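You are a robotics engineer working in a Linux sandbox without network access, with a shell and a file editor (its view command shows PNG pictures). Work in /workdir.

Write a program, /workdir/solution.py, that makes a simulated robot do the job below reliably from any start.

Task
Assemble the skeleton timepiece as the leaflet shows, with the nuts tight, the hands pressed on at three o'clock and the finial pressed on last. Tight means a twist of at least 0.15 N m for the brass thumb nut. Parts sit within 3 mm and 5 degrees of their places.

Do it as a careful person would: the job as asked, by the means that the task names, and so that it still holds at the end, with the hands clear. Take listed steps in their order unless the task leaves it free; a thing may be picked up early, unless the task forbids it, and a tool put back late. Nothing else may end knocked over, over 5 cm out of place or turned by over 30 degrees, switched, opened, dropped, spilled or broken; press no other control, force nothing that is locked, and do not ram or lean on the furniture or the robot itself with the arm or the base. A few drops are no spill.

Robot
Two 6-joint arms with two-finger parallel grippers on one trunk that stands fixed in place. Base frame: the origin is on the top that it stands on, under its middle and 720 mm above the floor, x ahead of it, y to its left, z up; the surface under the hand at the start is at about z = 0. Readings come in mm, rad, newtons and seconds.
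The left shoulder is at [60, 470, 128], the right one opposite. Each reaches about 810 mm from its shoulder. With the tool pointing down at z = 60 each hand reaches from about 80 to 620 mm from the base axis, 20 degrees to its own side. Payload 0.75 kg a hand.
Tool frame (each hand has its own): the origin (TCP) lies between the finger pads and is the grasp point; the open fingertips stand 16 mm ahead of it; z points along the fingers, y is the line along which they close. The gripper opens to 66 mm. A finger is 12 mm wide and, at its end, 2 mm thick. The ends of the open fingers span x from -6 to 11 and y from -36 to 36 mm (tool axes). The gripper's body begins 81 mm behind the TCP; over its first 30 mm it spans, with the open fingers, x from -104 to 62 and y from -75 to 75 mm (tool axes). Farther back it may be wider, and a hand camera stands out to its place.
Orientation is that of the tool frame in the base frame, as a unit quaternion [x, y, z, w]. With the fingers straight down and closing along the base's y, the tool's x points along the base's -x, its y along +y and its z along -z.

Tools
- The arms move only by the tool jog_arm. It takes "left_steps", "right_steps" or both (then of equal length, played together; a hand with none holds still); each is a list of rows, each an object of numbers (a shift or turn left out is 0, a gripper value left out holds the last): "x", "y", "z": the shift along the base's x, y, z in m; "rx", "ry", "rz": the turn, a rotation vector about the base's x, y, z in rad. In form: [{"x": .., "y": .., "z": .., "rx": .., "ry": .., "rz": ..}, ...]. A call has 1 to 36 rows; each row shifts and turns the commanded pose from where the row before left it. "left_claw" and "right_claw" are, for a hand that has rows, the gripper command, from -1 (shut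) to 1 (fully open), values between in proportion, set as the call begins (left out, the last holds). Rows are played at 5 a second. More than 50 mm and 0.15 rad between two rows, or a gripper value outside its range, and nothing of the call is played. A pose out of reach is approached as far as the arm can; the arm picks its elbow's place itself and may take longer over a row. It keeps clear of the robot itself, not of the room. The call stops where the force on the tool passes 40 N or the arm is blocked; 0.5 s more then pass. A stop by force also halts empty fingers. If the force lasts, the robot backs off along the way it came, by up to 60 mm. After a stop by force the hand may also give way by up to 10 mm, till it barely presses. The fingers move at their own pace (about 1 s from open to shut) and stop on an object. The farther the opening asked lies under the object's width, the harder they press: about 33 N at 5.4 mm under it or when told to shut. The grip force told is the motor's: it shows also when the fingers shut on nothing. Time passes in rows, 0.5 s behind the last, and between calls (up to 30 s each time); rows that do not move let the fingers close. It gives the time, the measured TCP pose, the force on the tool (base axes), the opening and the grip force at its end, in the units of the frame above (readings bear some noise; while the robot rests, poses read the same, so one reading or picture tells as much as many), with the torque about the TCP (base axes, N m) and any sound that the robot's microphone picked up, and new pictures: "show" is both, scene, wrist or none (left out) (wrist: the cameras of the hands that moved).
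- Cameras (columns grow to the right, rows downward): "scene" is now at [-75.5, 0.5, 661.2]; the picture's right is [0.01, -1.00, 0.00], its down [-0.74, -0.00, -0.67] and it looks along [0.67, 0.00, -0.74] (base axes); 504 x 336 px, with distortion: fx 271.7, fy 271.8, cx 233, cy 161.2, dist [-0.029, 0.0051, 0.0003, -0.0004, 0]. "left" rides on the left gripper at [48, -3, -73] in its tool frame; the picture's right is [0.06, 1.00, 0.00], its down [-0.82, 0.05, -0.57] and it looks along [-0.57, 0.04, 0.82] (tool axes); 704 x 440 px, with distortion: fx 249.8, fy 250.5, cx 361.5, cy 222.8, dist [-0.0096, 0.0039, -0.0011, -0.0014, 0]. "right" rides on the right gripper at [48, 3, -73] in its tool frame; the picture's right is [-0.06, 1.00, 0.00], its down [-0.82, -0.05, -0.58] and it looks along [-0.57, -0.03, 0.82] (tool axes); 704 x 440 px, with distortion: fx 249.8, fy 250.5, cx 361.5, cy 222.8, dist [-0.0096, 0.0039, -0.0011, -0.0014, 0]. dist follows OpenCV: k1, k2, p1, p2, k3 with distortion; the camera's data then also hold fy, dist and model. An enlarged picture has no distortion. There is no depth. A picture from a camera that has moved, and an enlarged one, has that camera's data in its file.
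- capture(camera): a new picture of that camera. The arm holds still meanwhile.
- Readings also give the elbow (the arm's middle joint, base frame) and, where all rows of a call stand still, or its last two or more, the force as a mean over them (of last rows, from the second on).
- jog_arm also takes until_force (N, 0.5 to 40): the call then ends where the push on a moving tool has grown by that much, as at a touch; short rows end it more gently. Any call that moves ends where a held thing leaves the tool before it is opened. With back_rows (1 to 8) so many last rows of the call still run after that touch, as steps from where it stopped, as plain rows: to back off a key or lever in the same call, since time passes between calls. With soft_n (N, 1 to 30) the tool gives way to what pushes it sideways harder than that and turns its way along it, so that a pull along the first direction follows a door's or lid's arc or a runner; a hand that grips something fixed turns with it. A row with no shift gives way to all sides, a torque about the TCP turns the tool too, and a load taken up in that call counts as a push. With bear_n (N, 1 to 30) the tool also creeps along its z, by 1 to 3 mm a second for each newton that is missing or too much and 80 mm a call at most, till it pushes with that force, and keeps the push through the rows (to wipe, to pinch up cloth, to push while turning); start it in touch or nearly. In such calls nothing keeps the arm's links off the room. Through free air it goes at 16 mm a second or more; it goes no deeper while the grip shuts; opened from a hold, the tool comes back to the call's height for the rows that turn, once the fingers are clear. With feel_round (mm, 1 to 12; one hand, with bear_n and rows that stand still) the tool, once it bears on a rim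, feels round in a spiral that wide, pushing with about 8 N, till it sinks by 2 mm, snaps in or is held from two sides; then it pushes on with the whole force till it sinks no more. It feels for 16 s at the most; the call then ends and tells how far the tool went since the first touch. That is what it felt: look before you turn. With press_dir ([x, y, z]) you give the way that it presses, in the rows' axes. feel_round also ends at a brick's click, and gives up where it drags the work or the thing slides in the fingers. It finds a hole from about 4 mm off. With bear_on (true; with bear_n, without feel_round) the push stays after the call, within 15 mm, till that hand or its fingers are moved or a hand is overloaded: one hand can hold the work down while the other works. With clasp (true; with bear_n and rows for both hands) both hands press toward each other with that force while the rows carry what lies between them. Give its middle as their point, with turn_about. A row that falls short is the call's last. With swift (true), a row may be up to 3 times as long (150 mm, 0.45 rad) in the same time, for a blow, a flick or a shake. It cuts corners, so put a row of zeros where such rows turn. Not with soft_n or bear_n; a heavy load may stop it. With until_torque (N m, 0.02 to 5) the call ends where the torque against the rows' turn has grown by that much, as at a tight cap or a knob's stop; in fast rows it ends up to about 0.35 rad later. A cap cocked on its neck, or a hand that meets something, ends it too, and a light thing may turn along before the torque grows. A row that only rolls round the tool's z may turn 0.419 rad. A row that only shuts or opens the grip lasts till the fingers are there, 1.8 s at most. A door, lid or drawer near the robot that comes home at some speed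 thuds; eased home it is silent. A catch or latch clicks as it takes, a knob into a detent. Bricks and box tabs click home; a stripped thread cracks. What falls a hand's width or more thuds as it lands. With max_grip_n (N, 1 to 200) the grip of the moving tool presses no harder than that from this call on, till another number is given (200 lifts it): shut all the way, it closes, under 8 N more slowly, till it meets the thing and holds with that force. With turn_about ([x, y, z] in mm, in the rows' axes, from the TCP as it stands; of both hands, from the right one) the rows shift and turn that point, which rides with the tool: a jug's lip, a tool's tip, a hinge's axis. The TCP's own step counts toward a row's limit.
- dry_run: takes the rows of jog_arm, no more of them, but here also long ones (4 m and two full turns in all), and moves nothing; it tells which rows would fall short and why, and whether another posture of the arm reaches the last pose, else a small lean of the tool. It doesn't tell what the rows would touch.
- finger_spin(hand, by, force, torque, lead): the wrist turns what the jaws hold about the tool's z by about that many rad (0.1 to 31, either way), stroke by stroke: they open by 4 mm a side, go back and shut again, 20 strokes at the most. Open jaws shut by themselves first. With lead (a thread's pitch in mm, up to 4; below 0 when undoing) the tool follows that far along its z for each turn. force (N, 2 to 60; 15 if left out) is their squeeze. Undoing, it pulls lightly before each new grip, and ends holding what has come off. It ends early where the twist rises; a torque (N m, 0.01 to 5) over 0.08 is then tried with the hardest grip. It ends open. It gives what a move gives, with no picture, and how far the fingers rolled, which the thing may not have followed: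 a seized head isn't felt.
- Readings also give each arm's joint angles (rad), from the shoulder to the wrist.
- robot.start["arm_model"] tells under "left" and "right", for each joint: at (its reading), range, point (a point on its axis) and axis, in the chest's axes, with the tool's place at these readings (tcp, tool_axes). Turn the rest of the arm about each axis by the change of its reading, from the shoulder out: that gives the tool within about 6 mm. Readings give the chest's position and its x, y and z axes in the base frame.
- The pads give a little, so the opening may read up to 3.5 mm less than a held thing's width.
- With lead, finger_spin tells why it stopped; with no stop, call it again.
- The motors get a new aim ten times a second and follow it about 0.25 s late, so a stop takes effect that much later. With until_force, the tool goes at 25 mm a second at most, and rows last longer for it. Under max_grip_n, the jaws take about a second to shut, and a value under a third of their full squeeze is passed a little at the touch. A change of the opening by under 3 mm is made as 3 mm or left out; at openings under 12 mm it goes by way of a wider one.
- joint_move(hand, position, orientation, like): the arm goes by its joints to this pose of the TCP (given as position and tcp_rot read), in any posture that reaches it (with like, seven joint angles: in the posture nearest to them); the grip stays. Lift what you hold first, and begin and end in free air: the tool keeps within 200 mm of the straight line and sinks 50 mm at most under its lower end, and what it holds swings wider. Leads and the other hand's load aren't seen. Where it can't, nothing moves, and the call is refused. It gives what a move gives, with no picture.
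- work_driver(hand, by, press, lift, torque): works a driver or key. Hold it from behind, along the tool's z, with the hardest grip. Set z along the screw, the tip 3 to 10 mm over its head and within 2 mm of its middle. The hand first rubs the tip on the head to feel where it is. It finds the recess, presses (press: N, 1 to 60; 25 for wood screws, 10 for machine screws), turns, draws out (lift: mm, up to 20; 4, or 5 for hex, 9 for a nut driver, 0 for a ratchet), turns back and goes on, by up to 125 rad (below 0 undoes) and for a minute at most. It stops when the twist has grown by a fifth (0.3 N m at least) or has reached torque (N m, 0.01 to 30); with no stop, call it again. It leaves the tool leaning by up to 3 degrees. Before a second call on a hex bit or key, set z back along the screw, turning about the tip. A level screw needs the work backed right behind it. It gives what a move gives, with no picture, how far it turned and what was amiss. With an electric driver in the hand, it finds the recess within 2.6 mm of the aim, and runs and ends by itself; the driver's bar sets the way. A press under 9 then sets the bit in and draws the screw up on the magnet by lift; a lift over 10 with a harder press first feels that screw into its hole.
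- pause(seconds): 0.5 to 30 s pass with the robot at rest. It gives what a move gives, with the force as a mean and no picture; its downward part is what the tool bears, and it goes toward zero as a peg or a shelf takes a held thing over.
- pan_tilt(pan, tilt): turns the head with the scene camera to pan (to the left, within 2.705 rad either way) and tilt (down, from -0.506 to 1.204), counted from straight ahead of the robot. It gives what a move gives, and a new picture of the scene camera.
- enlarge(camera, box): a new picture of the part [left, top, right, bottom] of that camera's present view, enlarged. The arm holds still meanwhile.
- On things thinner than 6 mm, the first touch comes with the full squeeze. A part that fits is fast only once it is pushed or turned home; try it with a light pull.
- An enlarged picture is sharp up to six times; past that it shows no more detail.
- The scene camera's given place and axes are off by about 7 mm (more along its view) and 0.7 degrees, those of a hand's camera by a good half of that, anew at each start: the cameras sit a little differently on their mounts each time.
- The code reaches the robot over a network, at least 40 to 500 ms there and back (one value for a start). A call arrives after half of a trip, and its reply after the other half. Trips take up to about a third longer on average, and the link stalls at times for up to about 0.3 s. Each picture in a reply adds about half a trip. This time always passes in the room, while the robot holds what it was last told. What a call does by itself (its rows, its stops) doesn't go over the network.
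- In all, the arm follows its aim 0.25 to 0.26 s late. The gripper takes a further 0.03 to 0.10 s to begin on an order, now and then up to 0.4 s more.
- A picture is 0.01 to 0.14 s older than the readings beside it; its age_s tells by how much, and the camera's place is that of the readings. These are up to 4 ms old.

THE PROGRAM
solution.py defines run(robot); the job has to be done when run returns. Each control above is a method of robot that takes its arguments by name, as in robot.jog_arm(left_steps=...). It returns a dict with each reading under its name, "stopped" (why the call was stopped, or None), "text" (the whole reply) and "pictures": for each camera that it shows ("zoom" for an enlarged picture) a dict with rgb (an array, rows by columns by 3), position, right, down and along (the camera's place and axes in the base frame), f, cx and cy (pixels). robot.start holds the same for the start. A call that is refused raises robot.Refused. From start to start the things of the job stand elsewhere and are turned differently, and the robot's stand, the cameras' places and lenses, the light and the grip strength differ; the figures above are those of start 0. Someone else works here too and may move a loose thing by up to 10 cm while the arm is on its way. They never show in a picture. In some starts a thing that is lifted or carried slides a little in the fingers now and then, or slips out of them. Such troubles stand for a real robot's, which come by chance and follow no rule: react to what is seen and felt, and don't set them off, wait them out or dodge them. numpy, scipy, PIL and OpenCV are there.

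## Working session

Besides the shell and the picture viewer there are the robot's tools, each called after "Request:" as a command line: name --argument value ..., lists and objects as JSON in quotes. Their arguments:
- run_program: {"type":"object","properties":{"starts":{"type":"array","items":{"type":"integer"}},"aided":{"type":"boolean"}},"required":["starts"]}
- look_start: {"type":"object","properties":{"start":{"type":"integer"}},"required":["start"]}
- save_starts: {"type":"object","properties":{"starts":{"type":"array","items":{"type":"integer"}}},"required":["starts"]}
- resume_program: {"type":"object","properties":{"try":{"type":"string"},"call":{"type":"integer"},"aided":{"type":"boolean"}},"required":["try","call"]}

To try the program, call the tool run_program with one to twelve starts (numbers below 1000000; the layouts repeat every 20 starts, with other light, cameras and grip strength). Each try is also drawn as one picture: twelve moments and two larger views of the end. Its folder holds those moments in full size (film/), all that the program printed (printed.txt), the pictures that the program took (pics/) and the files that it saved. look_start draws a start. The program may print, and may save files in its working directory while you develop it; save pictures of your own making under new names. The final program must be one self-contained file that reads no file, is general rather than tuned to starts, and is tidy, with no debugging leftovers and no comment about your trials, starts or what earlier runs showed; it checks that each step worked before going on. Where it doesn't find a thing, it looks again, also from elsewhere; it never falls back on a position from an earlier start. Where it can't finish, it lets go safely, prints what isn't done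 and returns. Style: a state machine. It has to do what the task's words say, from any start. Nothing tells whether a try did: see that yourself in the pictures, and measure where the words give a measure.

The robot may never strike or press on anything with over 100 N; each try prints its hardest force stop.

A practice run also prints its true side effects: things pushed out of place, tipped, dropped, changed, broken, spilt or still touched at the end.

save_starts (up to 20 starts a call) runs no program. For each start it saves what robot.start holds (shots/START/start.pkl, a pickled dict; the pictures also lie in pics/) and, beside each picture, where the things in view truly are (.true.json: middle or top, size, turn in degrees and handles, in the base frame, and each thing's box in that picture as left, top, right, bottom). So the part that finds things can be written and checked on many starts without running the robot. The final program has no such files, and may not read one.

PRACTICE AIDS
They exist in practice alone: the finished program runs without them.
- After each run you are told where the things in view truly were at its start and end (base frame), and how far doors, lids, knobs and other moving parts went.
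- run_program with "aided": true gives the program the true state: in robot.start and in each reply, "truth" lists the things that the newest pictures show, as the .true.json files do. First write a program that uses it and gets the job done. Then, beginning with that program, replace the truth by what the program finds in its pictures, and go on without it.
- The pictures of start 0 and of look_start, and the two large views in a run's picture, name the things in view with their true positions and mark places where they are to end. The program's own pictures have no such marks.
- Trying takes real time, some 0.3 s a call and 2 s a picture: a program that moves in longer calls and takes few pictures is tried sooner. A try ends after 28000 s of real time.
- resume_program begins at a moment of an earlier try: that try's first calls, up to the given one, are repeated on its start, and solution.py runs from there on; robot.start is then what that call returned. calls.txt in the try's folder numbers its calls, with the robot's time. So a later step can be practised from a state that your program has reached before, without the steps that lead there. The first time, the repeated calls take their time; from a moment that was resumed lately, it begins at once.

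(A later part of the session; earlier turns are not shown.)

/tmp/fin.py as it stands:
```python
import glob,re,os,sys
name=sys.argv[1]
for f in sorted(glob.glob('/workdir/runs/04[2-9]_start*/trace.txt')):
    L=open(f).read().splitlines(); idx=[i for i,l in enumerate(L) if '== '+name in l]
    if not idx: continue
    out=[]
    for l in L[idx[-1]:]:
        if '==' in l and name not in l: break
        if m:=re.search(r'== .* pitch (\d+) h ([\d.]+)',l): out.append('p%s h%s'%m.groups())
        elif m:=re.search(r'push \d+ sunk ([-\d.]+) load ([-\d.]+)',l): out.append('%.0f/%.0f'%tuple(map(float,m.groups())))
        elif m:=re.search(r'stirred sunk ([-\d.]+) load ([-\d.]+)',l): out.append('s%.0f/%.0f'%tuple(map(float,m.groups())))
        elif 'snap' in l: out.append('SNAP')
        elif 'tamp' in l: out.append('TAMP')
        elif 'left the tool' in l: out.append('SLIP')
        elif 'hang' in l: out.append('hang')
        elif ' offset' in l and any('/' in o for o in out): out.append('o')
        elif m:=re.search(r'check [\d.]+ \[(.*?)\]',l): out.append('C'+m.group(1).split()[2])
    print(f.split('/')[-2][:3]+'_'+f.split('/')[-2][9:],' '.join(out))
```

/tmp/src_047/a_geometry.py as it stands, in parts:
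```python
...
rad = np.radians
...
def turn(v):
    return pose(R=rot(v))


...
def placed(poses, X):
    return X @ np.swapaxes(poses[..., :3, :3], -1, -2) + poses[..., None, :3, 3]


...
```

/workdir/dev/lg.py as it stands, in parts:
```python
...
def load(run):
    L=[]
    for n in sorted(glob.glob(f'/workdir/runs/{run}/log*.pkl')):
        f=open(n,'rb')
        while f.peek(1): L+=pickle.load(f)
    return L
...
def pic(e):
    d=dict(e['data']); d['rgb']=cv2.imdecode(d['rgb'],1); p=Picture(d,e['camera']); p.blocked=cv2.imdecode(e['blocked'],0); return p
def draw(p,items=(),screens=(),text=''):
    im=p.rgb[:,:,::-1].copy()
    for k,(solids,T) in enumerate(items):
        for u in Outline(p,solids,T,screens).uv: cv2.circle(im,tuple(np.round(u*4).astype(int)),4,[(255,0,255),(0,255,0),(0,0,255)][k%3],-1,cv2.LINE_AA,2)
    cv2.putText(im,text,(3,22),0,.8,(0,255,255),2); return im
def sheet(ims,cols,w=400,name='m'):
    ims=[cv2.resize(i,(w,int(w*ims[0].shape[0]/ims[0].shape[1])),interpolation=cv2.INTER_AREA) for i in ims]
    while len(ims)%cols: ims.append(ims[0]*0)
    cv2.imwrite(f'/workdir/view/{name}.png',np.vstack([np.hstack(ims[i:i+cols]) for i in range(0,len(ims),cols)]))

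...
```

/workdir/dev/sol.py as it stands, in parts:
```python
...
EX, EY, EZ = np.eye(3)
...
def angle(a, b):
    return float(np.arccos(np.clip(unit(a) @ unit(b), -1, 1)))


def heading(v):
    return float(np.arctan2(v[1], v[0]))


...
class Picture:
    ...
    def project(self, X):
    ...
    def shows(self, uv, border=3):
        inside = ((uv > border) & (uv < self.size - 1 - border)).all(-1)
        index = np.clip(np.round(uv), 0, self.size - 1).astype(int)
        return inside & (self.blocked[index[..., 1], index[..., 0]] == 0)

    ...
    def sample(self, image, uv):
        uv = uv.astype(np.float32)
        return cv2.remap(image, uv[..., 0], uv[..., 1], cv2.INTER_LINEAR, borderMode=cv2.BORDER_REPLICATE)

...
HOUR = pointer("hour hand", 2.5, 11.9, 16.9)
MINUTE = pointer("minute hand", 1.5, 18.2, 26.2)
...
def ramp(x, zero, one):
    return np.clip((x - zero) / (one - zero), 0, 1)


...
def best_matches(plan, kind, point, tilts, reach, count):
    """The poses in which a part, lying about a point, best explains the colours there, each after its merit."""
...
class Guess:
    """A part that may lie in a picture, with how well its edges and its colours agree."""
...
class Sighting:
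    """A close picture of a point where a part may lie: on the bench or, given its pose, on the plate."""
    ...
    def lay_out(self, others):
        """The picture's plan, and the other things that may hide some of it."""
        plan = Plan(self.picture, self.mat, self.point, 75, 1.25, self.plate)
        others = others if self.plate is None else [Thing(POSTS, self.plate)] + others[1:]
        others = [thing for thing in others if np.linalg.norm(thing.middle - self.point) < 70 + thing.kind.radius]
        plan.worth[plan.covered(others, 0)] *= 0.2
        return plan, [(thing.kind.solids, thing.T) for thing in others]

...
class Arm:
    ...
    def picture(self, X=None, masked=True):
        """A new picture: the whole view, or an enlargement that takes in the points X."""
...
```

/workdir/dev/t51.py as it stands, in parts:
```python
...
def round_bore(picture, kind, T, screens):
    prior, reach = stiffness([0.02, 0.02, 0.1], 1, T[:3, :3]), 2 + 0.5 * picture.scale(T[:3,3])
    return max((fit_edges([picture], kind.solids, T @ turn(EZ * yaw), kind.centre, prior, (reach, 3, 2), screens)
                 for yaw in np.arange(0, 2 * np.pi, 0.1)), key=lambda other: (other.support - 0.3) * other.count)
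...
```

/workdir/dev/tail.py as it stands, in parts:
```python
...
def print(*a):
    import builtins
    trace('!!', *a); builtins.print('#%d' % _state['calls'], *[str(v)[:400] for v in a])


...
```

```bash
cd /workdir; python /tmp/fin.py hour; python /tmp/fin.py minute; cat src/i_grasp.py
```

```text
042_20 C8. C0.2 1/3 1/6 SNAP 2/11 C-2.7
042_23 p20 h9.00 C8.9 C3.3 0/5 0/8 SNAP 1/8 C-3.1
042_25 p20 h9.00 C16.1 C8. -0/-6 -0/-1 2/2 SNAP 4/7 C-4.5
042_26 C8.4 C1.5 0/6 0/10 SNAP 1/12 C0.1
042_27 p0 h9.00 C9.1 C2.8 1/-3 1/2 SNAP 3/6 C-0.7
042_28 p0 h9.00
043_21 p20 h9.00 C10.7 C4.9 5/5 o C-1. SNAP 6/5 C-2.1 C-1.
043_22 p20 h9.00 C9.3 C1.1 1/7 SNAP 2/7 C-1.
043_30 p0 h9.00 C9.5 C6.1 C4. SNAP 1/10 C0.5
043_32 p40 h9.00 C11.8 C7.1 C1. C1.6 C-1. C9.6 C7.8 C8.8 3/7 o C2.5 o C0.4 o C0.3 o C0.2 5/1 o C0.5 o C1. 6/11 o C3. o C1. o C0.3 o C1.6 o C8.8 C-1.8 C5.9
043_36 C8.9 C1.6 SNAP 1/4 C-0.5
043_37 p40 h9.00 C9.8 C8.2 -1/-5 2/3 o C0.7 o C0.8 3/3 5/7 o C1.7 SLIP C1.3 C-2.1 C1.7 C-1.4 C2.8 C1.6
045_44 p20 h9.00 C4.5 C1.9 SNAP 1/-4 C-0.2
045_54 p20 h9.00 C7.2 C2.6 -0/-5 2/2 SNAP 5/4 C-0.4
045_55 p0 h9.00 C8.5 C2.4 2/6 SNAP 3/9 C-0.7
045_58 p20 h9.00 C5.2 C1.4 0/-1 1/-0 3/4 4/9 5/10 o C0.7 6/12 o C0.5 SNAP o C-0. C-0.5
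045_59 p20 h9.00 C8.4 C4.4 0/-1 0/1 1/8 2/10 2/11 SNAP 4/10 C-0.7
045_72 p0 h9.00 C10.1 C3.6 SNAP 1/6 C-0.1
045_73 p30 h9.00 C5.3 C4.6 SNAP C-0.5
045_77 p0 h9.00 C12.7 C4.7 SNAP 2/10 C-2.3 C-3.1
046_105 p20 h9.00 C5.4 C2.7 2/-1 2/2 7/5 o C0.5 o C0.3 C-0.2 TAMP 1/6 1/9 SNAP 2/12 C-1.4
046_107 p0 h9.00 C9.5 C6. 3/6 SNAP 4/8 C-2.1 C-1.7
046_108 p0 h9.00 C14.1 C8.5 SNAP 2/8 C-0.1
046_109 p20 h9.00 C5.9 C1.5 1/-4 1/1 SNAP 4/4 C-0.6
046_111 p10 h9.00 C6. C1. 0/-4 0/1 1/7 2/11 3/10 SNAP 5/12 C-0.8
046_112 p0 h9.00 C7.9 C5.5 1/6 SNAP 2/9 C-0.2
046_117 p0 h9.00 C9.8 C6.6 SNAP 1/6 C-1.1
047_121 p20 h9.00 C5.4 C0.7 0/4 0/-0 0/3 2/5 SNAP 4/7 C-1.
047_124 p10 h9.00 C7.8 C3.2 SNAP 1/3 C0.7
047_130 C8.8 C2.7 2/-1 2/2 2/5 2/7 SNAP 3/9 C-0.6
047_132 p10 h9.00 C6.2 C0.9 SNAP 1/9 C-0.5
047_133 p0 h9.00 C14.8 C8.8 hang hang hang hang 2/-4 2/-3 3/1 3/5 SNAP 4/7 C-0.5
047_135 p0 h9.00 C9.3 C0.9 SNAP 1/4 C-0.6
047_136 p0 h9.00 C9.3 C0.8 0/4 SNAP 1/5 C-0.8
047_138 p20 h9.00 C7.9 C3.5 SNAP 1/5 C-0.4
042_20 p0 h6.33 C2.4 1/-1 3/0 3/6 SNAP 3/8 C-1.5
042_23 C7.9 C-0. SNAP 2/5 C-2.3
042_25 C9.1 C9.9 2/11 o C-6.2 o C-3.4 o C-2.2 o C-2.6 5/12 o C-2.2 o C4. o C3.9 18/5 o C-2. o C-5.5 C-0.9 o o C0.5 1/-3 2/2 2/5 SNAP 3/8 C-2.1
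042_26 C9.9 C2.9 3/-3 3/-2 4/6 6/6 o C-0.7 o C-0.8 9/8 o C-0.8 C-0.4 TAMP 0/8 1/10 SNAP 2/11 C-1.6
042_27 
043_21 C2.5 3/-3 3/-1 6/6 o C-0.7 C-1. TAMP 1/8 SNAP 2/9 C-1.1
043_22 C5.6 C2.7 3/-1 3/2 3/3 4/6 4/8 6/10 o C-1.2 C-0.9 TAMP 2/8 3/8 SNAP 3/13 C-1.3
043_30 C3.7 C2.9 C2.3 3/4 SNAP 4/6 C-2.2
043_36 C2.1 3/-4 4/-1 5/2 o C-1.9 6/5 o C-2. C-2.2 o o C-1.2 0/-3 0/1 SNAP 2/5 C-3.1
045_44 C0.8 1/1 SNAP 2/4 C-0.7
045_54 p0 h6.33 C7. C3. 2/0 2/6 2/5 2/9 3/12 SNAP 6/12 C-0.1
045_55 p0 h6.33 C0.4 0/1 0/3 SNAP 1/2 C-1.
045_58 C1.7 2/4 SNAP 3/5 C-1.7
045_59 C9.3 C2.8 2/-6 2/3 2/4 3/4 SNAP 5/7 C-0.7
045_72 p0 h6.33 C1.6 -0/0 SNAP 1/1 C-0.1
045_73 C7.1 C3. 3/-3 3/1 4/7 o C-0. SNAP 8/8 C-1.
045_77 C7.8 C3.1 -0/1 -0/5 SNAP 1/6 C-2.9
046_105 C7.6 C3.9 2/7 SNAP 3/10 C-1.4
046_107 C0.6 SNAP 2/-1 C-1.1
046_108 p0 h6.33 C0.5 -0/-0 0/4 SNAP 1/4 C-0.5
046_109 C5.4 C0.7 1/7 SNAP 2/8 C-0.9
046_111 C9.6 C6.4 1/8 SNAP 2/9 C-0.9
046_112 p0 h6.33 C-0.3 1/1 1/3 1/5 SNAP 2/8 C-1.9
046_117 p0 h9.00 C1.1 2/-3 2/3 2/5 SNAP 3/7 C-2.2
047_121 C8. C1.3 3/-3 3/1 SNAP 5/4 C-2.9
047_124 C6.7 C3. SNAP 1/8 C-2.1
047_132 p0 h9.00 C9. C4.4 SNAP 1/8 C-0.3
047_133 C4.3 C9. hang 0/-1 3/-1 4/1 o C-1.1 9/6 o C-1. SNAP o C-2.1 C-1.6
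047_135 p0 h6.33 C0.2 1/-1 1/3 1/5 SNAP 2/8 C-1.4
047_136 p0 h6.33 C0.7 -0/6 SNAP 1/7 C-0.8
047_138 C0.7 -0/-0 0/1 0/6 SNAP 1/8 C-0.3
# ------------------------------------------------------------ grasp planning

SPINS = np.array([turn(EZ * a) for a in rad(np.arange(0, 360, 11.25))])
# Round parts lie in the fingers like octagons: they stay as they are only at every fourth spin.
UNSTEADINESS = np.tile([12, 7, 0, 7], 8)
NEVER = 1000.0


class Hold:
    """A way of holding a part: the tool's pose in the part's frame, closing along y."""

    def __init__(self, kind, band, pitch, height, aside=0):
        radius, low, high = band
        self.kind, self.pitch, self.width = kind, pitch, 2 * radius
        self.opening, self.least = min(OPEN, self.width + 13), 0.92 * self.width - 3.5
        self.T = pose(EZ * height, tool_axes(0, pitch)) @ pose(-PAD - aside * EX)
        x, _, z = apply(inv(self.T), np.outer(np.arange(low + 0.25, high, 0.5), EZ)).T
        back = TIP[2] - z
        self.contact = 0.5 * ((back > 1) & (back < 24) & (x > -1 - 0.35 * back) & (x < 6 + 0.2 * back)).sum()
        self.cost = 12 * np.exp(-self.contact / 4) + 1.5 * abs(aside)

    @cached_property
    def spin_costs(self):
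        """What it costs, for each of the SPINS, that the fingers come near the rest of the part or may turn it."""
        kind = self.kind
        if kind is BRIDGE:
            return np.where(SPINS[:, 1, 0] < -0.999, 0, NEVER)
        others = [solid for solid in kind.solids if isinstance(solid, Slab) or solid.r0 > self.width / 2 + 0.6]
        fingers = np.vstack([hand_points(self.width)[0], hand_points(self.opening)[0]])
        X = placed((SPINS if kind.keyed else SPINS[:1]) @ self.T, fingers)
        gap = np.minimum.reduce([solid.distance(X).min(-1) for solid in others] + [np.full(len(X), 9)])
        return np.where(gap < 1, NEVER, np.maximum(3.5 - gap, 0) ** 2) + UNSTEADINESS * kind.keyed


@lru_cache(None)
def holds(kind, upright):
    """The ways of holding a kind of part. One that is tiny or tipped over may also be held near the fingers' edge."""
    found = []
    for band in kind.bands[:1] if upright else kind.bands:
        radius, low, high = band
        heights = np.linspace(low + 1, high - 1, int(np.clip((high - low) / 2.2, 4, 7 if upright else 5)))
        asides = (0, -2.2, 2.2) if kind.height < 15 and radius < 7 or not upright else (0,)
        found += [Hold(kind, band, *way) for way in product(rad(np.arange(-170, 181, 10)), heights, asides)]
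    return [hold for hold in found if hold.contact >= 3 and hold.spin_costs.min() < NEVER]


def pose_costs(arm, scene, poses, opening, lift, without):
    """How awkward and how cramped each pose of the tool is, coming down to it from `lift` mm above."""
    costs = np.full(len(poses), NEVER)
    lean = np.arccos(-np.clip(poses[:, 2, 2], -1, 1))
    leeway = np.minimum(arm.leeway(poses), arm.leeway(raised(poses, lift)))
    able = np.flatnonzero((lean < rad(62)) & (leeway > 0.08))
    if len(able):
        X, room = hand_points(opening)
        hand = placed(poses[able], X)
        tips = np.concatenate([hand[:, :36] + EZ * z for z in (10, 22, 36)], axis=1)
        gaps = np.minimum((scene.distances(hand, without) - room).min(2), scene.distances(tips, without).min(2))
        sure, possible = 0.25 * np.maximum(6 - gaps, 0) ** 2 + 8 * np.maximum(1 - gaps, 0)
        q = arm.joints(poses[able])
        stretch = np.maximum(arm.range[2, 0] + 0.35 - q[:, 2], 0)
        costs[able] = (sure + np.minimum(possible, 28) + 4 * lean[able] ** 2 + 30 * np.maximum(0.35 - leeway[able], 0) ** 2
                       + 80 * stretch ** 2 + 0.15 * np.abs(q[:, 5]) + 0.02 * arm.crowding(poses[able]) ** 2)
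    return costs


class Move:
    """A planned move of one part: the tool's pose in the part's frame, and where the part is to go."""

    def __init__(self, cost, arm, part, hold=None, flip=None, grip=None, goal=None):
        self.cost, self.arm, self.part, self.hold, self.flip, self.grip, self.goal = cost, arm, part, hold, flip, grip, goal
        self.final = False


class Planner:
    """Finds the best way for one arm to take up a part and to put it down elsewhere."""

    def __init__(self, arm, scene, part, T):
        self.arm, self.scene, self.part = arm, scene, part
        self.picks, kind = [], part.kind
        flips = [np.eye(4)] + [pose(2 * kind.centre, rot(EX * np.pi))] * kind.reversible
        for hold in holds(kind, bool(T[2, 2] > 0.94 or kind.reversible and T[2, 2] < -0.94)):
            for flip in flips:
                poses = T @ flip @ SPINS @ hold.T
                if poses[:, 2, 2].min() < -0.45:
                    costs = hold.cost + hold.spin_costs + 25 * poses[:, 2, 1] ** 2 * (abs(T[2, 2]) < 0.5)
                    for tried in scene.tried_grips:
                        costs += 13 * np.exp(-((poses - tried)[:, :3] ** 2).sum(1) @ [1.5, 1.5, 1.5, 1 / 600])
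                    able = costs < NEVER
                    costs[able] += pose_costs(arm, scene, poses[able], hold.opening, 60, part)
                    if costs.min() < NEVER:
                        self.picks.append((hold, flip, costs))
        self.picks.sort(key=lambda pick: pick[2].min())

    def best(self, goals, lift, keyed, spin_costs=0, limit=NEVER, pitch_cost=0):
        """The best move to one of these poses of the part, if it costs less than a limit; if keyed, goal k goes with spin k."""
        best = Move(NEVER, self.arm, self.part)
        for hold, flip, picks in self.picks:
            if picks.min() >= min(best.cost, limit):
                break
            picks = picks + spin_costs + pitch_cost * hold.pitch ** 2
            puts = pose_costs(self.arm, self.scene, goals @ hold.T, min(OPEN, hold.width + 8), lift, self.part)
            i, j = ((picks + puts).argmin(),) * 2 if keyed else (picks.argmin(), puts.argmin())
            if picks[i] + puts[j] < best.cost:
                best = Move(picks[i] + puts[j], self.arm, self.part, hold, flip, SPINS[i] @ hold.T, goals[j] @ inv(SPINS[i]))
        return best

    def to_seat(self, step):
        """Leaning fingers see and press badly. A clock hand is held with its pointer toward the camera."""
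        facing = -SPINS[:, 0, 0]
        unseen = np.where(facing > 0.6, 16 * (1 - facing), NEVER) * (step.kind in (HOUR, MINUTE))
        move = self.best(self.scene.plate.T @ step.seat @ SPINS, step.travel + step.mouth[2] + 20, step.kind.keyed, unseen,
                         pitch_cost=36 if step.fixing == "PRESS" else 10)
        move.final = True
        return move


def lying(kind, place, tilt):
    """The poses, one for each of the SPINS, in which a part rests on a place at a tilt about its y."""
    R = rot(EY * tilt)
    return pose(place) @ SPINS @ pose(EZ * -((kind.core - kind.centre) @ R[2]).min() - R @ kind.centre, R)


def cheapest(moves):
    return min(moves, key=lambda move: move.cost)


def plan_move(arms, scene, part, step, relays):
    """The best move for a part: to its seat, or to a free place from where that is easier.

    There it is stood upright if possible, else turned part of the way. Each relay so far makes another less welcome.
    """
    kind, planners = part.kind, [Planner(arm, scene, part, part.T) for arm in arms]
    best = cheapest(planner.to_seat(step) for planner in planners)
    if best.cost < 14 or kind is BRIDGE:
        return best
    places, total = scene.free_places(part), best.cost - 8 - 3 * relays
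    goals = [lying(kind, place, 0)[0] @ turn(rotvec(scene.plate.T @ step.seat)) @ SPINS for place in places]
    moves = [cheapest(planner.best(poses, 30, keyed, 0, total) for planner in planners) for poses in goals for keyed in {False, kind.keyed}]
    for move in sorted(moves, key=lambda move: move.cost):
        if move.cost < total - 2:
            onward = min(Planner(arm, scene, part, move.goal).to_seat(step).cost for arm in arms)
            if move.cost + onward < total:
                best, total = move, move.cost + onward
    now = np.arccos(abs(part.T[2, 2]) if kind.reversible else np.clip(part.T[2, 2], -1, 1))
    for (tilt, rest, fall), way in product(kind.ways_to_lay(), (1, -1)):
        extra = 22 + 10 * rest + 1.2 * fall + (15 + 20 * relays) * (rest > now - 0.4)
        if 0 < tilt < now + 0.4 and places and extra < total - 8:
            goals, up = np.concatenate([lying(kind, place, way * tilt)[::2] for place in places]), rot(EY * way * tilt)[2]
            sticking_out = (kind.core @ up).min() - (kind.corners @ SPINS[:, :3, :3] @ up).min(1)
            move = cheapest(planner.best(goals, 30, False, 8 * np.maximum(sticking_out - 1, 0), total - extra) for planner in planners)
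            if move.cost + extra < total:
                best, total = move, move.cost + extra
    return best
```

```bash
cd /workdir/dev; cat > /tmp/dy.py <<'E'
from lg import *
for run in sorted(glob.glob('/workdir/runs/0[34]*_start*')):
    run=os.path.basename(run)
    if run[:3]>'045' or run[:3]<'031': continue
    seq=[]
    try: L=load(run)
    except Exception as x: continue
    for e in L:
        for t in e.get('truth') or []:
            if t['name']=='clock face' and 88<t['centre'][2]<99 and abs(t['centre'][0]-380)<45:
                v=(t['yaw'],t['centre'][2])
                if not seq or seq[-1][1]!=v: seq.append((e['call'],v))
    if seq: print(run,' '.join('%d:%d/%d'%(c,v[0],v[1]) for c,v in seq[-9:]))
E
PYTHONPATH=.:$PYTHONPATH python /tmp/dy.py; ls ../runs | head -60 | tr '\n' ' '
```

```text
031_start3 691:-95/97 695:-93/92
032_start3 549:-90/98 551:-90/96 554:-90/92
034_start3 551:-90/94 555:-90/92
035_start3 555:-90/95 559:-90/92
042_start20 1205:-90/92 1209:-90/91
042_start23 985:-90/96 987:-90/93 991:-91/91
042_start25 1164:-89/95 1166:-89/92 1170:-88/91 1388:-93/91
042_start26 1083:-90/97 1085:-90/96 1088:-90/92 1092:-89/91
042_start27 1201:-87/96 1203:-86/96 1206:-87/96 1209:-86/96 1216:-86/91
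042_start28 1490:-88/98 1492:-88/91
043_start21 1061:-90/94 1065:-89/91
043_start22 952:-90/95 956:-90/91
043_start30 1155:-90/93 1159:-90/91 1341:-89/91
043_start32 1218:-90/98 1220:-90/92 1224:-90/91 1349:-91/91 1352:-92/91 1358:-91/91 1364:-91/92 1367:-91/91
043_start36 1004:-90/94 1008:-90/91
043_start37 1081:-91/92 1085:-91/91 1134:-90/91 1158:-78/91 1208:-77/91
045_start44 1090:-90/96 1092:-90/95 1101:-89/95 1105:-89/91 1283:-88/91
045_start54 1150:-90/91
045_start55 1088:-90/92 1092:-90/91 1263:-89/91
045_start58 1190:-90/95 1192:-90/92 1196:-90/91
045_start59 1062:-90/97 1064:-90/92 1068:-90/91
045_start72 1120:-90/93 1124:-90/91
045_start73 1225:-90/97 1227:-90/91 1231:-91/91
045_start77 1079:-90/91
002_start1 003_start0 004_start0 005_start0 006_start0 007_start0 008_start0 009_start0 010_start0 011_start0 011_start17 011_start9 012_start0 012_start10 012_start12 012_start15 012_start16 012_start17 012_start4 012_start9 013_start1 013_start2 013_start3 014_start3 015_start3 016_start3 017_start3 018_start3 019_start3 020_start3 021_start3 022_start3 023_start3 024_start13 024_start3 024_start4 024_start6 024_start7 025_start3 026_start3 027_start3 028_start3 029_start3 030_start3 031_start3 032_start3 033_start3 034_start3 035_start3 036_start3 037_start3 038_start1 038_start11 038_start13 038_start15 038_start17 038_start18 038_start7 038_start9 039_start7 
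```

```bash
cd /workdir/dev; cat > /tmp/h1.py <<'E'
from t51 import *
ims=[]
for run,calls_ in (('047_start130',(120,1112,1114,1157)),('045_start77',(1184,))):
  L=load(run)
  for c in calls_:
    e=[e for e in L if e['call']==c][0]; p=pic(e)
    if c==120:
        si=Sighting(p,e['mat'],e['X'].mean(0)); plan,scr=si.lay_out([]); T=Guess(plan,HOUR,best_matches(plan,HOUR,si.point,[0],25,1)[0][1],scr,0).T
    else: T=e['marks'][0][1]
    m=round_bore(p,MINUTE,T,()); print(c,m.support,m.count,m.T[:3,3],np.degrees(heading(m.T[:3,0])),np.degrees(angle(m.T[:3,2],EZ)))
    ims.append(draw(p,[(MINUTE.solids,m.T)],text=str(c)))
sheet(ims,3,640)
E
PYTHONPATH=.:$PYTHONPATH python /tmp/h1.py; cat ../src/c_picture.py
```

```text
120 0.9089856171392356 123 [ 461.19 -380.62   10.03] -7.413043645548855 0.12331995344207045
1112 0.710953562285539 136 [ 460.63 -381.66   10.58] -15.864564595109307 0.03900365717936498
1114 0.8674020208761833 116 [ 460.93 -381.89   11.11] -7.5843923367754345 0.06900747977441084
1157 0.6997273135327889 143 [300.35 -12.91   8.94] 96.03328275314928 0.2167247827895194
1184 0.6745757306182584 142 [289.78   0.39   6.21] 84.15796507192633 0.6434763450813283
# ---------------------------------------------------------------- pictures

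class Picture:
    """A picture with its lens and the best known pose of its camera."""

    def __init__(self, data, camera):
        self.rgb = np.asarray(data["rgb"])
        self.camera = camera
        self.f = np.array([data["f"], data.get("fy", data["f"])], float)
        self.centre = np.array([data["cx"], data["cy"]], float)
        self.dist = data.get("dist")
        self.size = np.array(self.rgb.shape[1::-1])
        self.blocked = np.zeros(self.rgb.shape[:2], np.uint8)
        self.slopes = {}

    @cached_property
    def tone(self):
        return cv2.GaussianBlur(np.sqrt(self.rgb.astype(np.float32) + 12) * 20, (0, 0), 0.9)

    @property
    def eye(self):
        return self.camera[:3, 3]

    def project(self, X):
        X = (np.asarray(X, float) - self.eye) @ self.camera[:3, :3]
        depth = np.maximum(X[..., 2], 1.0)
        x, y = X[..., 0] / depth, X[..., 1] / depth
        if self.dist is not None:
            k1, k2, p1, p2 = self.dist[:4]
            r = np.minimum(x * x + y * y, 4.0)
            k = 1 + k1 * r + k2 * r * r
            x, y = x * k + 2 * p1 * x * y + p2 * (r + 2 * x * x), y * k + p1 * (r + 2 * y * y) + 2 * p2 * x * y
        return np.stack([x, y], -1) * self.f + self.centre

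    def rays(self, uv):
        xy = (np.atleast_2d(uv).astype(float) - self.centre) / self.f
        if self.dist is not None:
            xy = cv2.undistortPoints(xy[:, None], np.eye(3), np.array(self.dist, float))[:, 0]
        return unit(np.c_[xy, np.ones(len(xy))] @ self.camera[:3, :3].T)

    def on_level(self, uv, z):
        rays = self.rays(uv)
        return self.eye + rays * ((z - self.eye[2]) / np.minimum(rays[:, 2], -0.05))[:, None]

    def scale(self, point):
        """Pixels per mm at a point."""
        return self.f[0] / max((point - self.eye) @ self.camera[:3, 2], 10.0)

    def shows(self, uv, border=3):
        inside = ((uv > border) & (uv < self.size - 1 - border)).all(-1)
        index = np.clip(np.round(uv), 0, self.size - 1).astype(int)
        return inside & (self.blocked[index[..., 1], index[..., 0]] == 0)

    def covers(self, corners, point, margin):
        """Whether a point is seen within so many mm of a convex body."""
        hull = cv2.convexHull(self.project(corners).astype(np.float32))
        return cv2.pointPolygonTest(hull, tuple(self.project(point)), True) > -margin * self.scale(point)

    def block(self, corners):
        """Leaves out the part of the picture that a convex body covers."""
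        hull = cv2.convexHull(np.clip(self.project(corners), -2e4, 2e4).astype(np.int32))
        cv2.fillConvexPoly(self.blocked, hull, 1)

    def sample(self, image, uv):
        uv = uv.astype(np.float32)
        return cv2.remap(image, uv[..., 0], uv[..., 1], cv2.INTER_LINEAR, borderMode=cv2.BORDER_REPLICATE)

    def slope(self, step):
        """Edge directions (as doubled angles, saturating with contrast) at 1 / step of the size."""
        if step not in self.slopes:
            small = cv2.GaussianBlur(self.tone, (0, 0), 0.6 * step)[::step, ::step]
            gx, gy = (cv2.Sobel(small, cv2.CV_32F, i, 1 - i, scale=0.125) for i in (1, 0))
            c, s = (gx * gx - gy * gy).sum(2), 2 * (gx * gy).sum(2)
            power = np.hypot(c, s) + 1e-6
            gain = (self.blocked[::step, ::step] == 0) / (np.sqrt(power) * (np.sqrt(power) + 5))
            self.slopes[step] = np.dstack([c * gain, s * gain]).astype(np.float32)
        return self.slopes[step]

    def nearest_edges(self, uv, normals, reach):
        """For each point, the offset along its normal to the likeliest edge, and that edge's strength."""
        k = np.arange(-reach - 1.5, reach + 1.51, 0.5)
        line = uv[:, None] + k[None, :, None] * normals[:, None]
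        side = 1.2 * normals[:, None, ::-1] * [-1, 1]
        before, middle, after = (self.sample(self.tone, line + o * side) for o in (-1, 0, 1))
        profile = (before + middle + after) / 3
        g = np.linalg.norm(profile[:, 2:] - profile[:, :-2], axis=2)
        askew = np.linalg.norm(after - before, axis=2)[:, 2:-2] / 2.4
        k, inner = k[2:-2], g[:, 1:-1]
        peak = (inner >= g[:, :-2]) & (inner >= g[:, 2:]) & (askew < 0.8 * inner)
        merit = np.where(peak, inner / (inner + 12) * np.exp(-0.5 * (k / (0.7 * reach)) ** 2), 0)
        i, j = np.arange(len(uv)), merit.argmax(1)
        a, b, c = g[i, j], g[i, j + 1], g[i, j + 2]
        offset = k[j] + np.clip(0.25 * (a - c) / np.minimum(a - 2 * b + c, -1e-6), -0.3, 0.3)
        return offset, np.where(merit[i, j] > 0, b, 0)


class Outline:
    """The edges that a shape at pose T should show in one picture."""

    def __init__(self, picture, solids, T, screens=()):
        X, tangents, firm = visible_edges(solids, T, picture.eye)
        X, tangents = apply(T, X), tangents @ T[:3, :3].T
        uv = picture.project(X)
        seen = picture.shows(uv)
        for other, where in screens:
            seen[seen] = ~hidden(other, where, X[seen], picture.eye, 0.8)
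        self.X, self.uv, self.firm = X[seen], uv[seen], firm[seen]
        along = unit(picture.project(self.X + 0.05 * tangents[seen]) - self.uv)
        self.normals = along[:, ::-1] * [-1, 1]
        self.picture = picture

    def best_shift(self, reach, step):
        """The shift in pixels, within reach, that lays the outline on edges, and how well it does."""
        if len(self.uv) < 8:
            return np.zeros(2), -1.0
        field = self.picture.slope(step)
        n = int(np.ceil(reach / step))
        field = cv2.copyMakeBorder(field, n + 1, n + 1, n + 1, n + 1, cv2.BORDER_CONSTANT)
        doubled = np.c_[self.normals[:, 0] ** 2 - self.normals[:, 1] ** 2, 2 * self.normals.prod(1)].astype(np.float32)
        total = np.zeros((2 * n + 1, 2 * n + 1), np.float32)
        for (u, v), d in zip(np.round(self.uv / step).astype(int) + 1, doubled):
            total += field[v:v + 2 * n + 1, u:u + 2 * n + 1] @ d
        v, u = np.unravel_index(total.argmax(), total.shape)
        return (np.array([u, v]) - n) * float(step), float(total[v, u]) / (len(self.uv) + 10)

    def measure(self, reach, pivot):
        """Offsets to the picture's edges (pixels), their weights, and their rates under a twist."""
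        picture = self.picture
        if len(self.uv) == 0:
            return np.zeros(0), np.zeros(0), np.zeros((0, 6))
        offset, strength = picture.nearest_edges(self.uv, self.normals, reach)
        weight = np.where(strength > 2.5, strength / (strength + 6), 0)
        rate = np.stack([((picture.project(self.X + 0.01 * e) - self.uv) * self.normals).sum(1) * 100
                         for e in (EX, EY, EZ)], 1)
        return offset, weight, np.c_[cross(self.X - pivot, rate), rate]


class Fit:
    """A shape's pose as fitted to edges, the share of its outline that met one, and its information matrix."""

    def __init__(self, T, support, information, pivot, count):
        self.T, self.support, self.information, self.pivot, self.count = T, support, information, pivot, count


def stiffness(turns, shifts, axes=np.eye(3)):
    """The information matrix of a prior with these deviations about and along the given axes."""
    frame = np.kron(np.eye(2), axes)
    return frame @ np.diag(1 / np.r_[np.ones(3) * turns, np.ones(3) * shifts] ** 2) @ frame.T


def fit_edges(pictures, solids, T, centre, prior, reaches, screens=(), expected=None):
    """Refines the pose T of a shape so that its edges lie on those in the pictures.

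    `centre` is the point of the shape that it turns about, `prior` holds it near the
    pose `expected`, and `reaches` lists how far edges are sought in each round (pixels).
    """
    expected = T if expected is None else expected
    for reach in reaches:
        pivot = apply(T, centre)
        outlines = [Outline(picture, solids, T, screens) for picture in pictures]
        offset, weight, J = (np.concatenate(m) for m in zip(*[outline.measure(reach, pivot) for outline in outlines]))
        error = np.r_[rotvec(T[:3, :3] @ expected[:3, :3].T), pivot - apply(expected, centre)]
        twist = np.zeros(6)
        for spread in (max(reach / 2, 0.8), max(reach / 4, 0.6), max(reach / 6, 0.5)):
            w = weight / (1 + ((J @ twist - offset) / spread) ** 2) ** 2 / (1 + spread ** 2)
            information = J.T @ (J * w[:, None])
            twist = np.linalg.solve(information + prior, J.T @ (w * offset) - prior @ error)
        T = moved(T, twist, pivot)
    met = (weight > 0) * np.exp(-0.5 * (J @ twist - offset) ** 2)
    due = np.where(np.concatenate([outline.firm for outline in outlines]), 1, 0.35)
    return Fit(T, float(met @ due / (due @ due + 5)), information, apply(T, centre), len(offset))


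def seek_edges(picture, solids, guesses, centre, prior, reach, screens=(), keep=3, expected=None, enough=0.7):
    """Slides each guessed pose across the view by up to `reach` mm, and refines the best few.

    A fit with less than `enough` support is tried again a little nearer and farther.
    """
    scale = picture.scale(apply(guesses[0], centre))
    step = int(np.clip(round(0.35 * scale), 1, 4))
    ranked = []
    for T in guesses:
        shift, merit = Outline(picture, solids, T, screens).best_shift(reach * scale, step)
        point = apply(T, centre)
        ray = picture.rays(picture.project(point) + shift)[0]
        ranked.append((merit, pose(picture.eye + ray * np.linalg.norm(point - picture.eye) - point) @ T))
    ranked.sort(key=lambda item: -item[0])
    reaches = (2 + 1.5 * step, 2 + step, 3, 2, 2)
    fits = [fit_edges([picture], solids, T, centre, prior, reaches, screens, expected) for _, T in ranked[:keep]]
    best = max(fits, key=lambda fit: fit.support)
    if best.support >= enough:
        return best
    guesses = [pose((best.pivot - picture.eye) * share) @ best.T for share in (-0.036, -0.024, -0.012, 0.012, 0.024, 0.036)]
    other = seek_edges(picture, solids, guesses, centre, prior, 1.5, screens, 3, expected, 0)
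    return other if other.support > best.support + 0.05 else best
```

View /workdir/view/m.png

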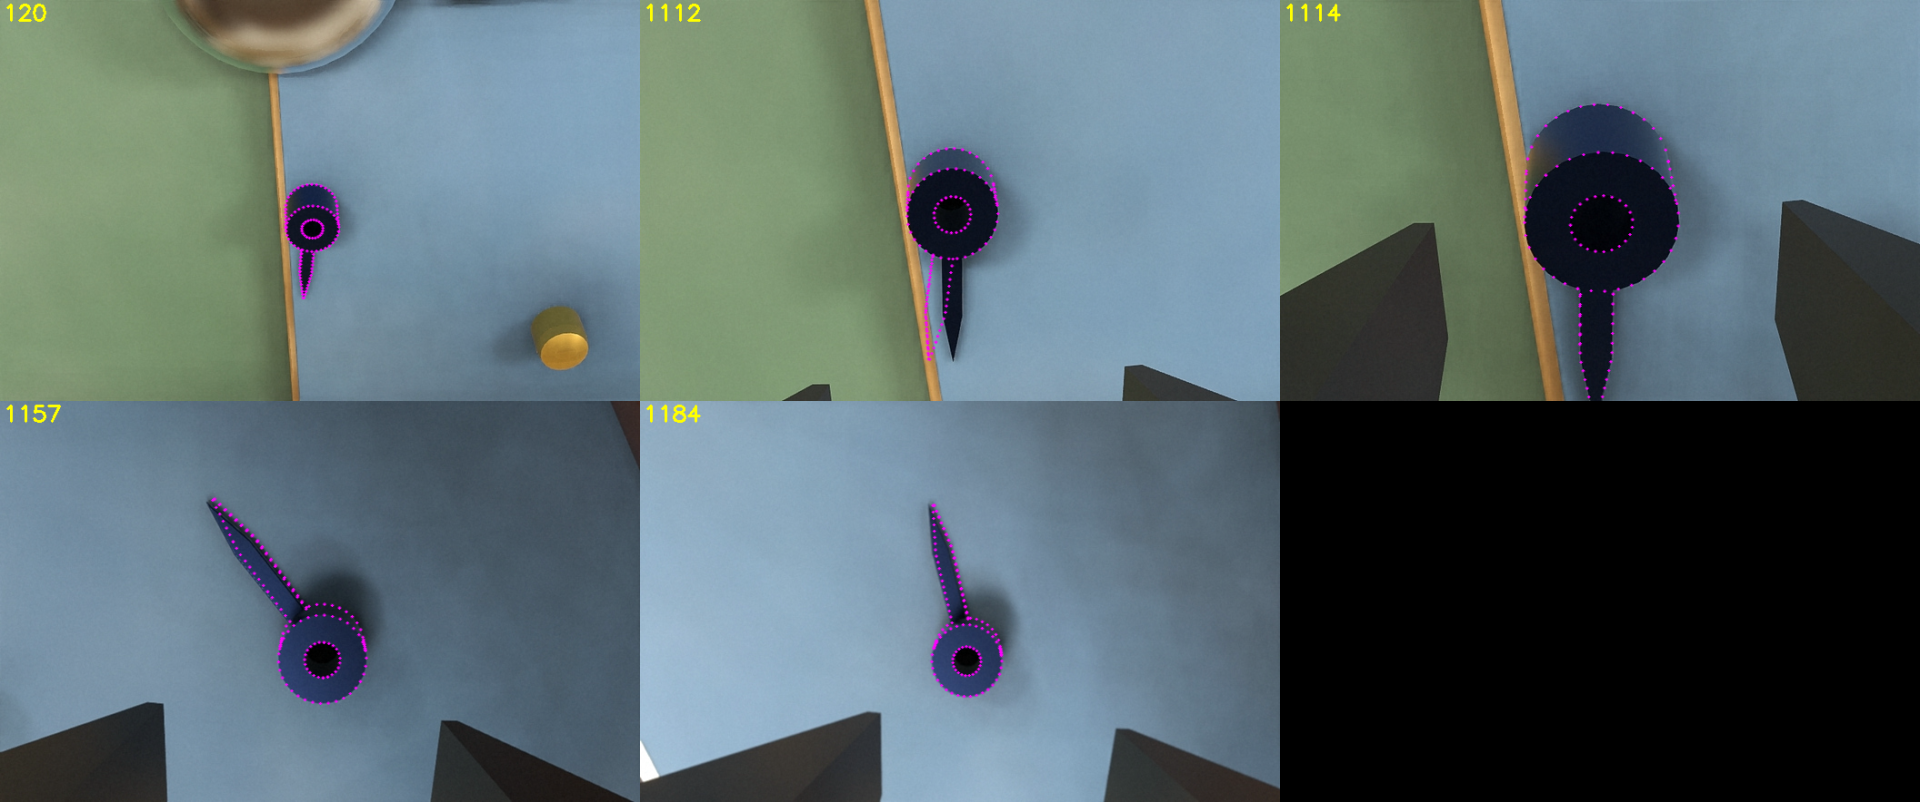

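```bash
cd /workdir/dev; cat ../src/a_geometry.py | sed -n 1,95p; cat ed.py; cat > t52.py <<'E'
from lg import *
def blade(picture, T):
    along = np.arange(7.5, 24.1, 0.75)
    X = np.array([[x, side * (4.5 if x < 17 else 3), 1.5] for side in (0, -1, 1) for x in along])
    turns = np.array([T @ turn(EZ * yaw) for yaw in rad(np.arange(360))])
    uv = picture.project(placed(turns, X))
    light = np.log(picture.sample(picture.rgb[..., 0].astype(np.float32), uv) + 15).reshape(360, 3, -1)
    seen = picture.shows(uv).reshape(360, 3, -1).all(1)
    dark = ramp(light[:, 1:].min(1) - light[:, 0], 0.15, 0.5) * seen
    best = np.convolve(np.tile(dark.sum(1), 3), np.hanning(15), "same")[360:720].argmax()
    outer = along > 18
    return turns[best], dark[best][~outer].sum(), dark[best][outer].sum(), seen[best][outer].sum()
if __name__=='__main__':
  data=[]
  for run in sorted(glob.glob('/workdir/runs/04[23567]_start*')):
    run=os.path.basename(run); out=[]
    for e in load(run):
        if e['tag']!='find_part': continue
        for n,T in e.get('marks',[]):
            if n in('hour hand','minute hand') and T[2,3]<40:
                p=pic(e); U,a,b,c=blade(p,T); d=np.degrees(angle(U[:3,0],T[:3,0])); data.append((run,e))
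                odd=d>5 or a<4 or (n[0]=='h' and b>1) or (n[0]=='m' and b<0.6*c)
                if odd: out.append('%s%d:%.0f %.1f/%d(%.0f)t%.0f'%(n[0],e['call'],a,b,c,d,np.degrees(angle(T[:3,2],EZ))))
    if out: print(run,'  '.join(out),flush=True)
  print(len(data)); pickle.dump(data,open('/tmp/hands.pkl','wb'))
E
python t52.py
```

```text
"""Assembles the skeleton timepiece with two arms and their hand cameras.

Lengths are in mm and angles in rad; a pose is a 4 x 4 matrix in the base frame.
The program is a state machine (class Job, at the end of the file).
"""
from contextlib import suppress
from enum import Enum, auto
from functools import cached_property, lru_cache
from itertools import islice, product

import cv2
import numpy as np
from scipy.spatial.transform import Rotation

cv2.setNumThreads(1)
rad = np.radians
EX, EY, EZ = np.eye(3)


# ---------------------------------------------------------------- geometry

def unit(v):
    v = np.asarray(v, float)
    return v / np.maximum(np.linalg.norm(v, axis=-1, keepdims=True), 1e-12)


def cross(a, b):
    a, b = np.asarray(a, float), np.asarray(b, float)
    return a[..., [1, 2, 0]] * b[..., [2, 0, 1]] - a[..., [2, 0, 1]] * b[..., [1, 2, 0]]


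def rot(v):
    return cv2.Rodrigues(np.asarray(v, float))[0]


def rotvec(R):
    return Rotation.from_matrix(R[:3, :3]).as_rotvec()


def pose(p=(0, 0, 0), R=None):
    T = np.eye(4)
    T[:3, 3] = p
    if R is not None:
        T[:3, :3] = R
    return T


def turn(v):
    return pose(R=rot(v))


def raised(T, height):
    return pose(EZ * height) @ T


def inv(T):
    return pose(-T[:3, :3].T @ T[:3, 3], T[:3, :3].T)


def apply(T, X):
    return np.asarray(X, float) @ T[:3, :3].T + T[:3, 3]


def placed(poses, X):
    return X @ np.swapaxes(poses[..., :3, :3], -1, -2) + poses[..., None, :3, 3]


def square_up(M):
    u, _, v = np.linalg.svd(np.asarray(M, float))
    return u @ v


def wrap(a):
    return (a + np.pi) % (2 * np.pi) - np.pi


def angle(a, b):
    return float(np.arccos(np.clip(unit(a) @ unit(b), -1, 1)))


def heading(v):
    return float(np.arctan2(v[1], v[0]))


def moved(T, twist, pivot):
    """T turned about a pivot by twist[:3], then shifted by twist[3:]."""
    R = rot(twist[:3])
    return pose(R @ (T[:3, 3] - pivot) + pivot + twist[3:], R @ T[:3, :3])


def ring(r, z, n, phase=0.0):
    a = (np.arange(n) + phase) * 2 * np.pi / n
    return np.c_[r * np.cos(a), r * np.sin(a), np.full(n, float(z))]


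def sub(f,a,b):
    f='/workdir/src/'+f; s=open(f).read(); assert s.count(a)==1,(f,a,s.count(a)); open(f,'w').write(s.replace(a,b))
def between(f,a,b,new):
    f='/workdir/src/'+f; s=open(f).read(); i=s.index(a); j=s.index(b,i+1) if b else len(s); open(f,'w').write(s[:i]+new+s[j:])
042_start25 h1176:9 0.0/6(7)t1
043_start32 h1249:13 0.0/8(22)t0  h1251:14 0.0/8(28)t0  h1286:14 0.0/0(23)t0  h1288:14 0.0/8(14)t1
045_start55 h1099:4 0.0/0(6)t0
045_start77 m1161:0 6.8/8(1)t27
046_start105 h1053:9 0.0/4(7)t0
046_start117 m1164:3 0.0/8(8)t20  m1166:3 8.0/8(0)t24
047_start130 h1112:14 8.0/8(20)t0  h1114:12 6.0/6(20)t0  h1135:3 0.0/8(53)t0  h1137:4 0.0/3(52)t0  h1157:13 8.0/8(10)t0
047_start135 h1102:5 0.0/7(17)t0
221
```

```bash
cd /workdir/dev; cat > /tmp/h2.py <<'E'
from t52 import *
data=pickle.load(open('/tmp/hands.pkl','rb')); ims=[]
want={('042_start25',1176),('043_start32',1249),('043_start32',1286),('045_start55',1099),('045_start77',1161),('046_start105',1053),('046_start117',1164),('046_start117',1166),('047_start130',1135),('047_start130',1137),('047_start135',1102)}
for run,e in data:
    if (run,e['call']) in want:
        n,T=e['marks'][0]; k=HOUR if n[0]=='h' else MINUTE; p=pic(e)
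        ims.append(draw(p,[(k.solids,T),(k.solids[:1],blade(p,T)[0])],text='%s %d'%(run[9:],e['call'])))
sheet(ims,4,480)
E
PYTHONPATH=.:$PYTHONPATH python /tmp/h2.py
```

```text
(no output)
```

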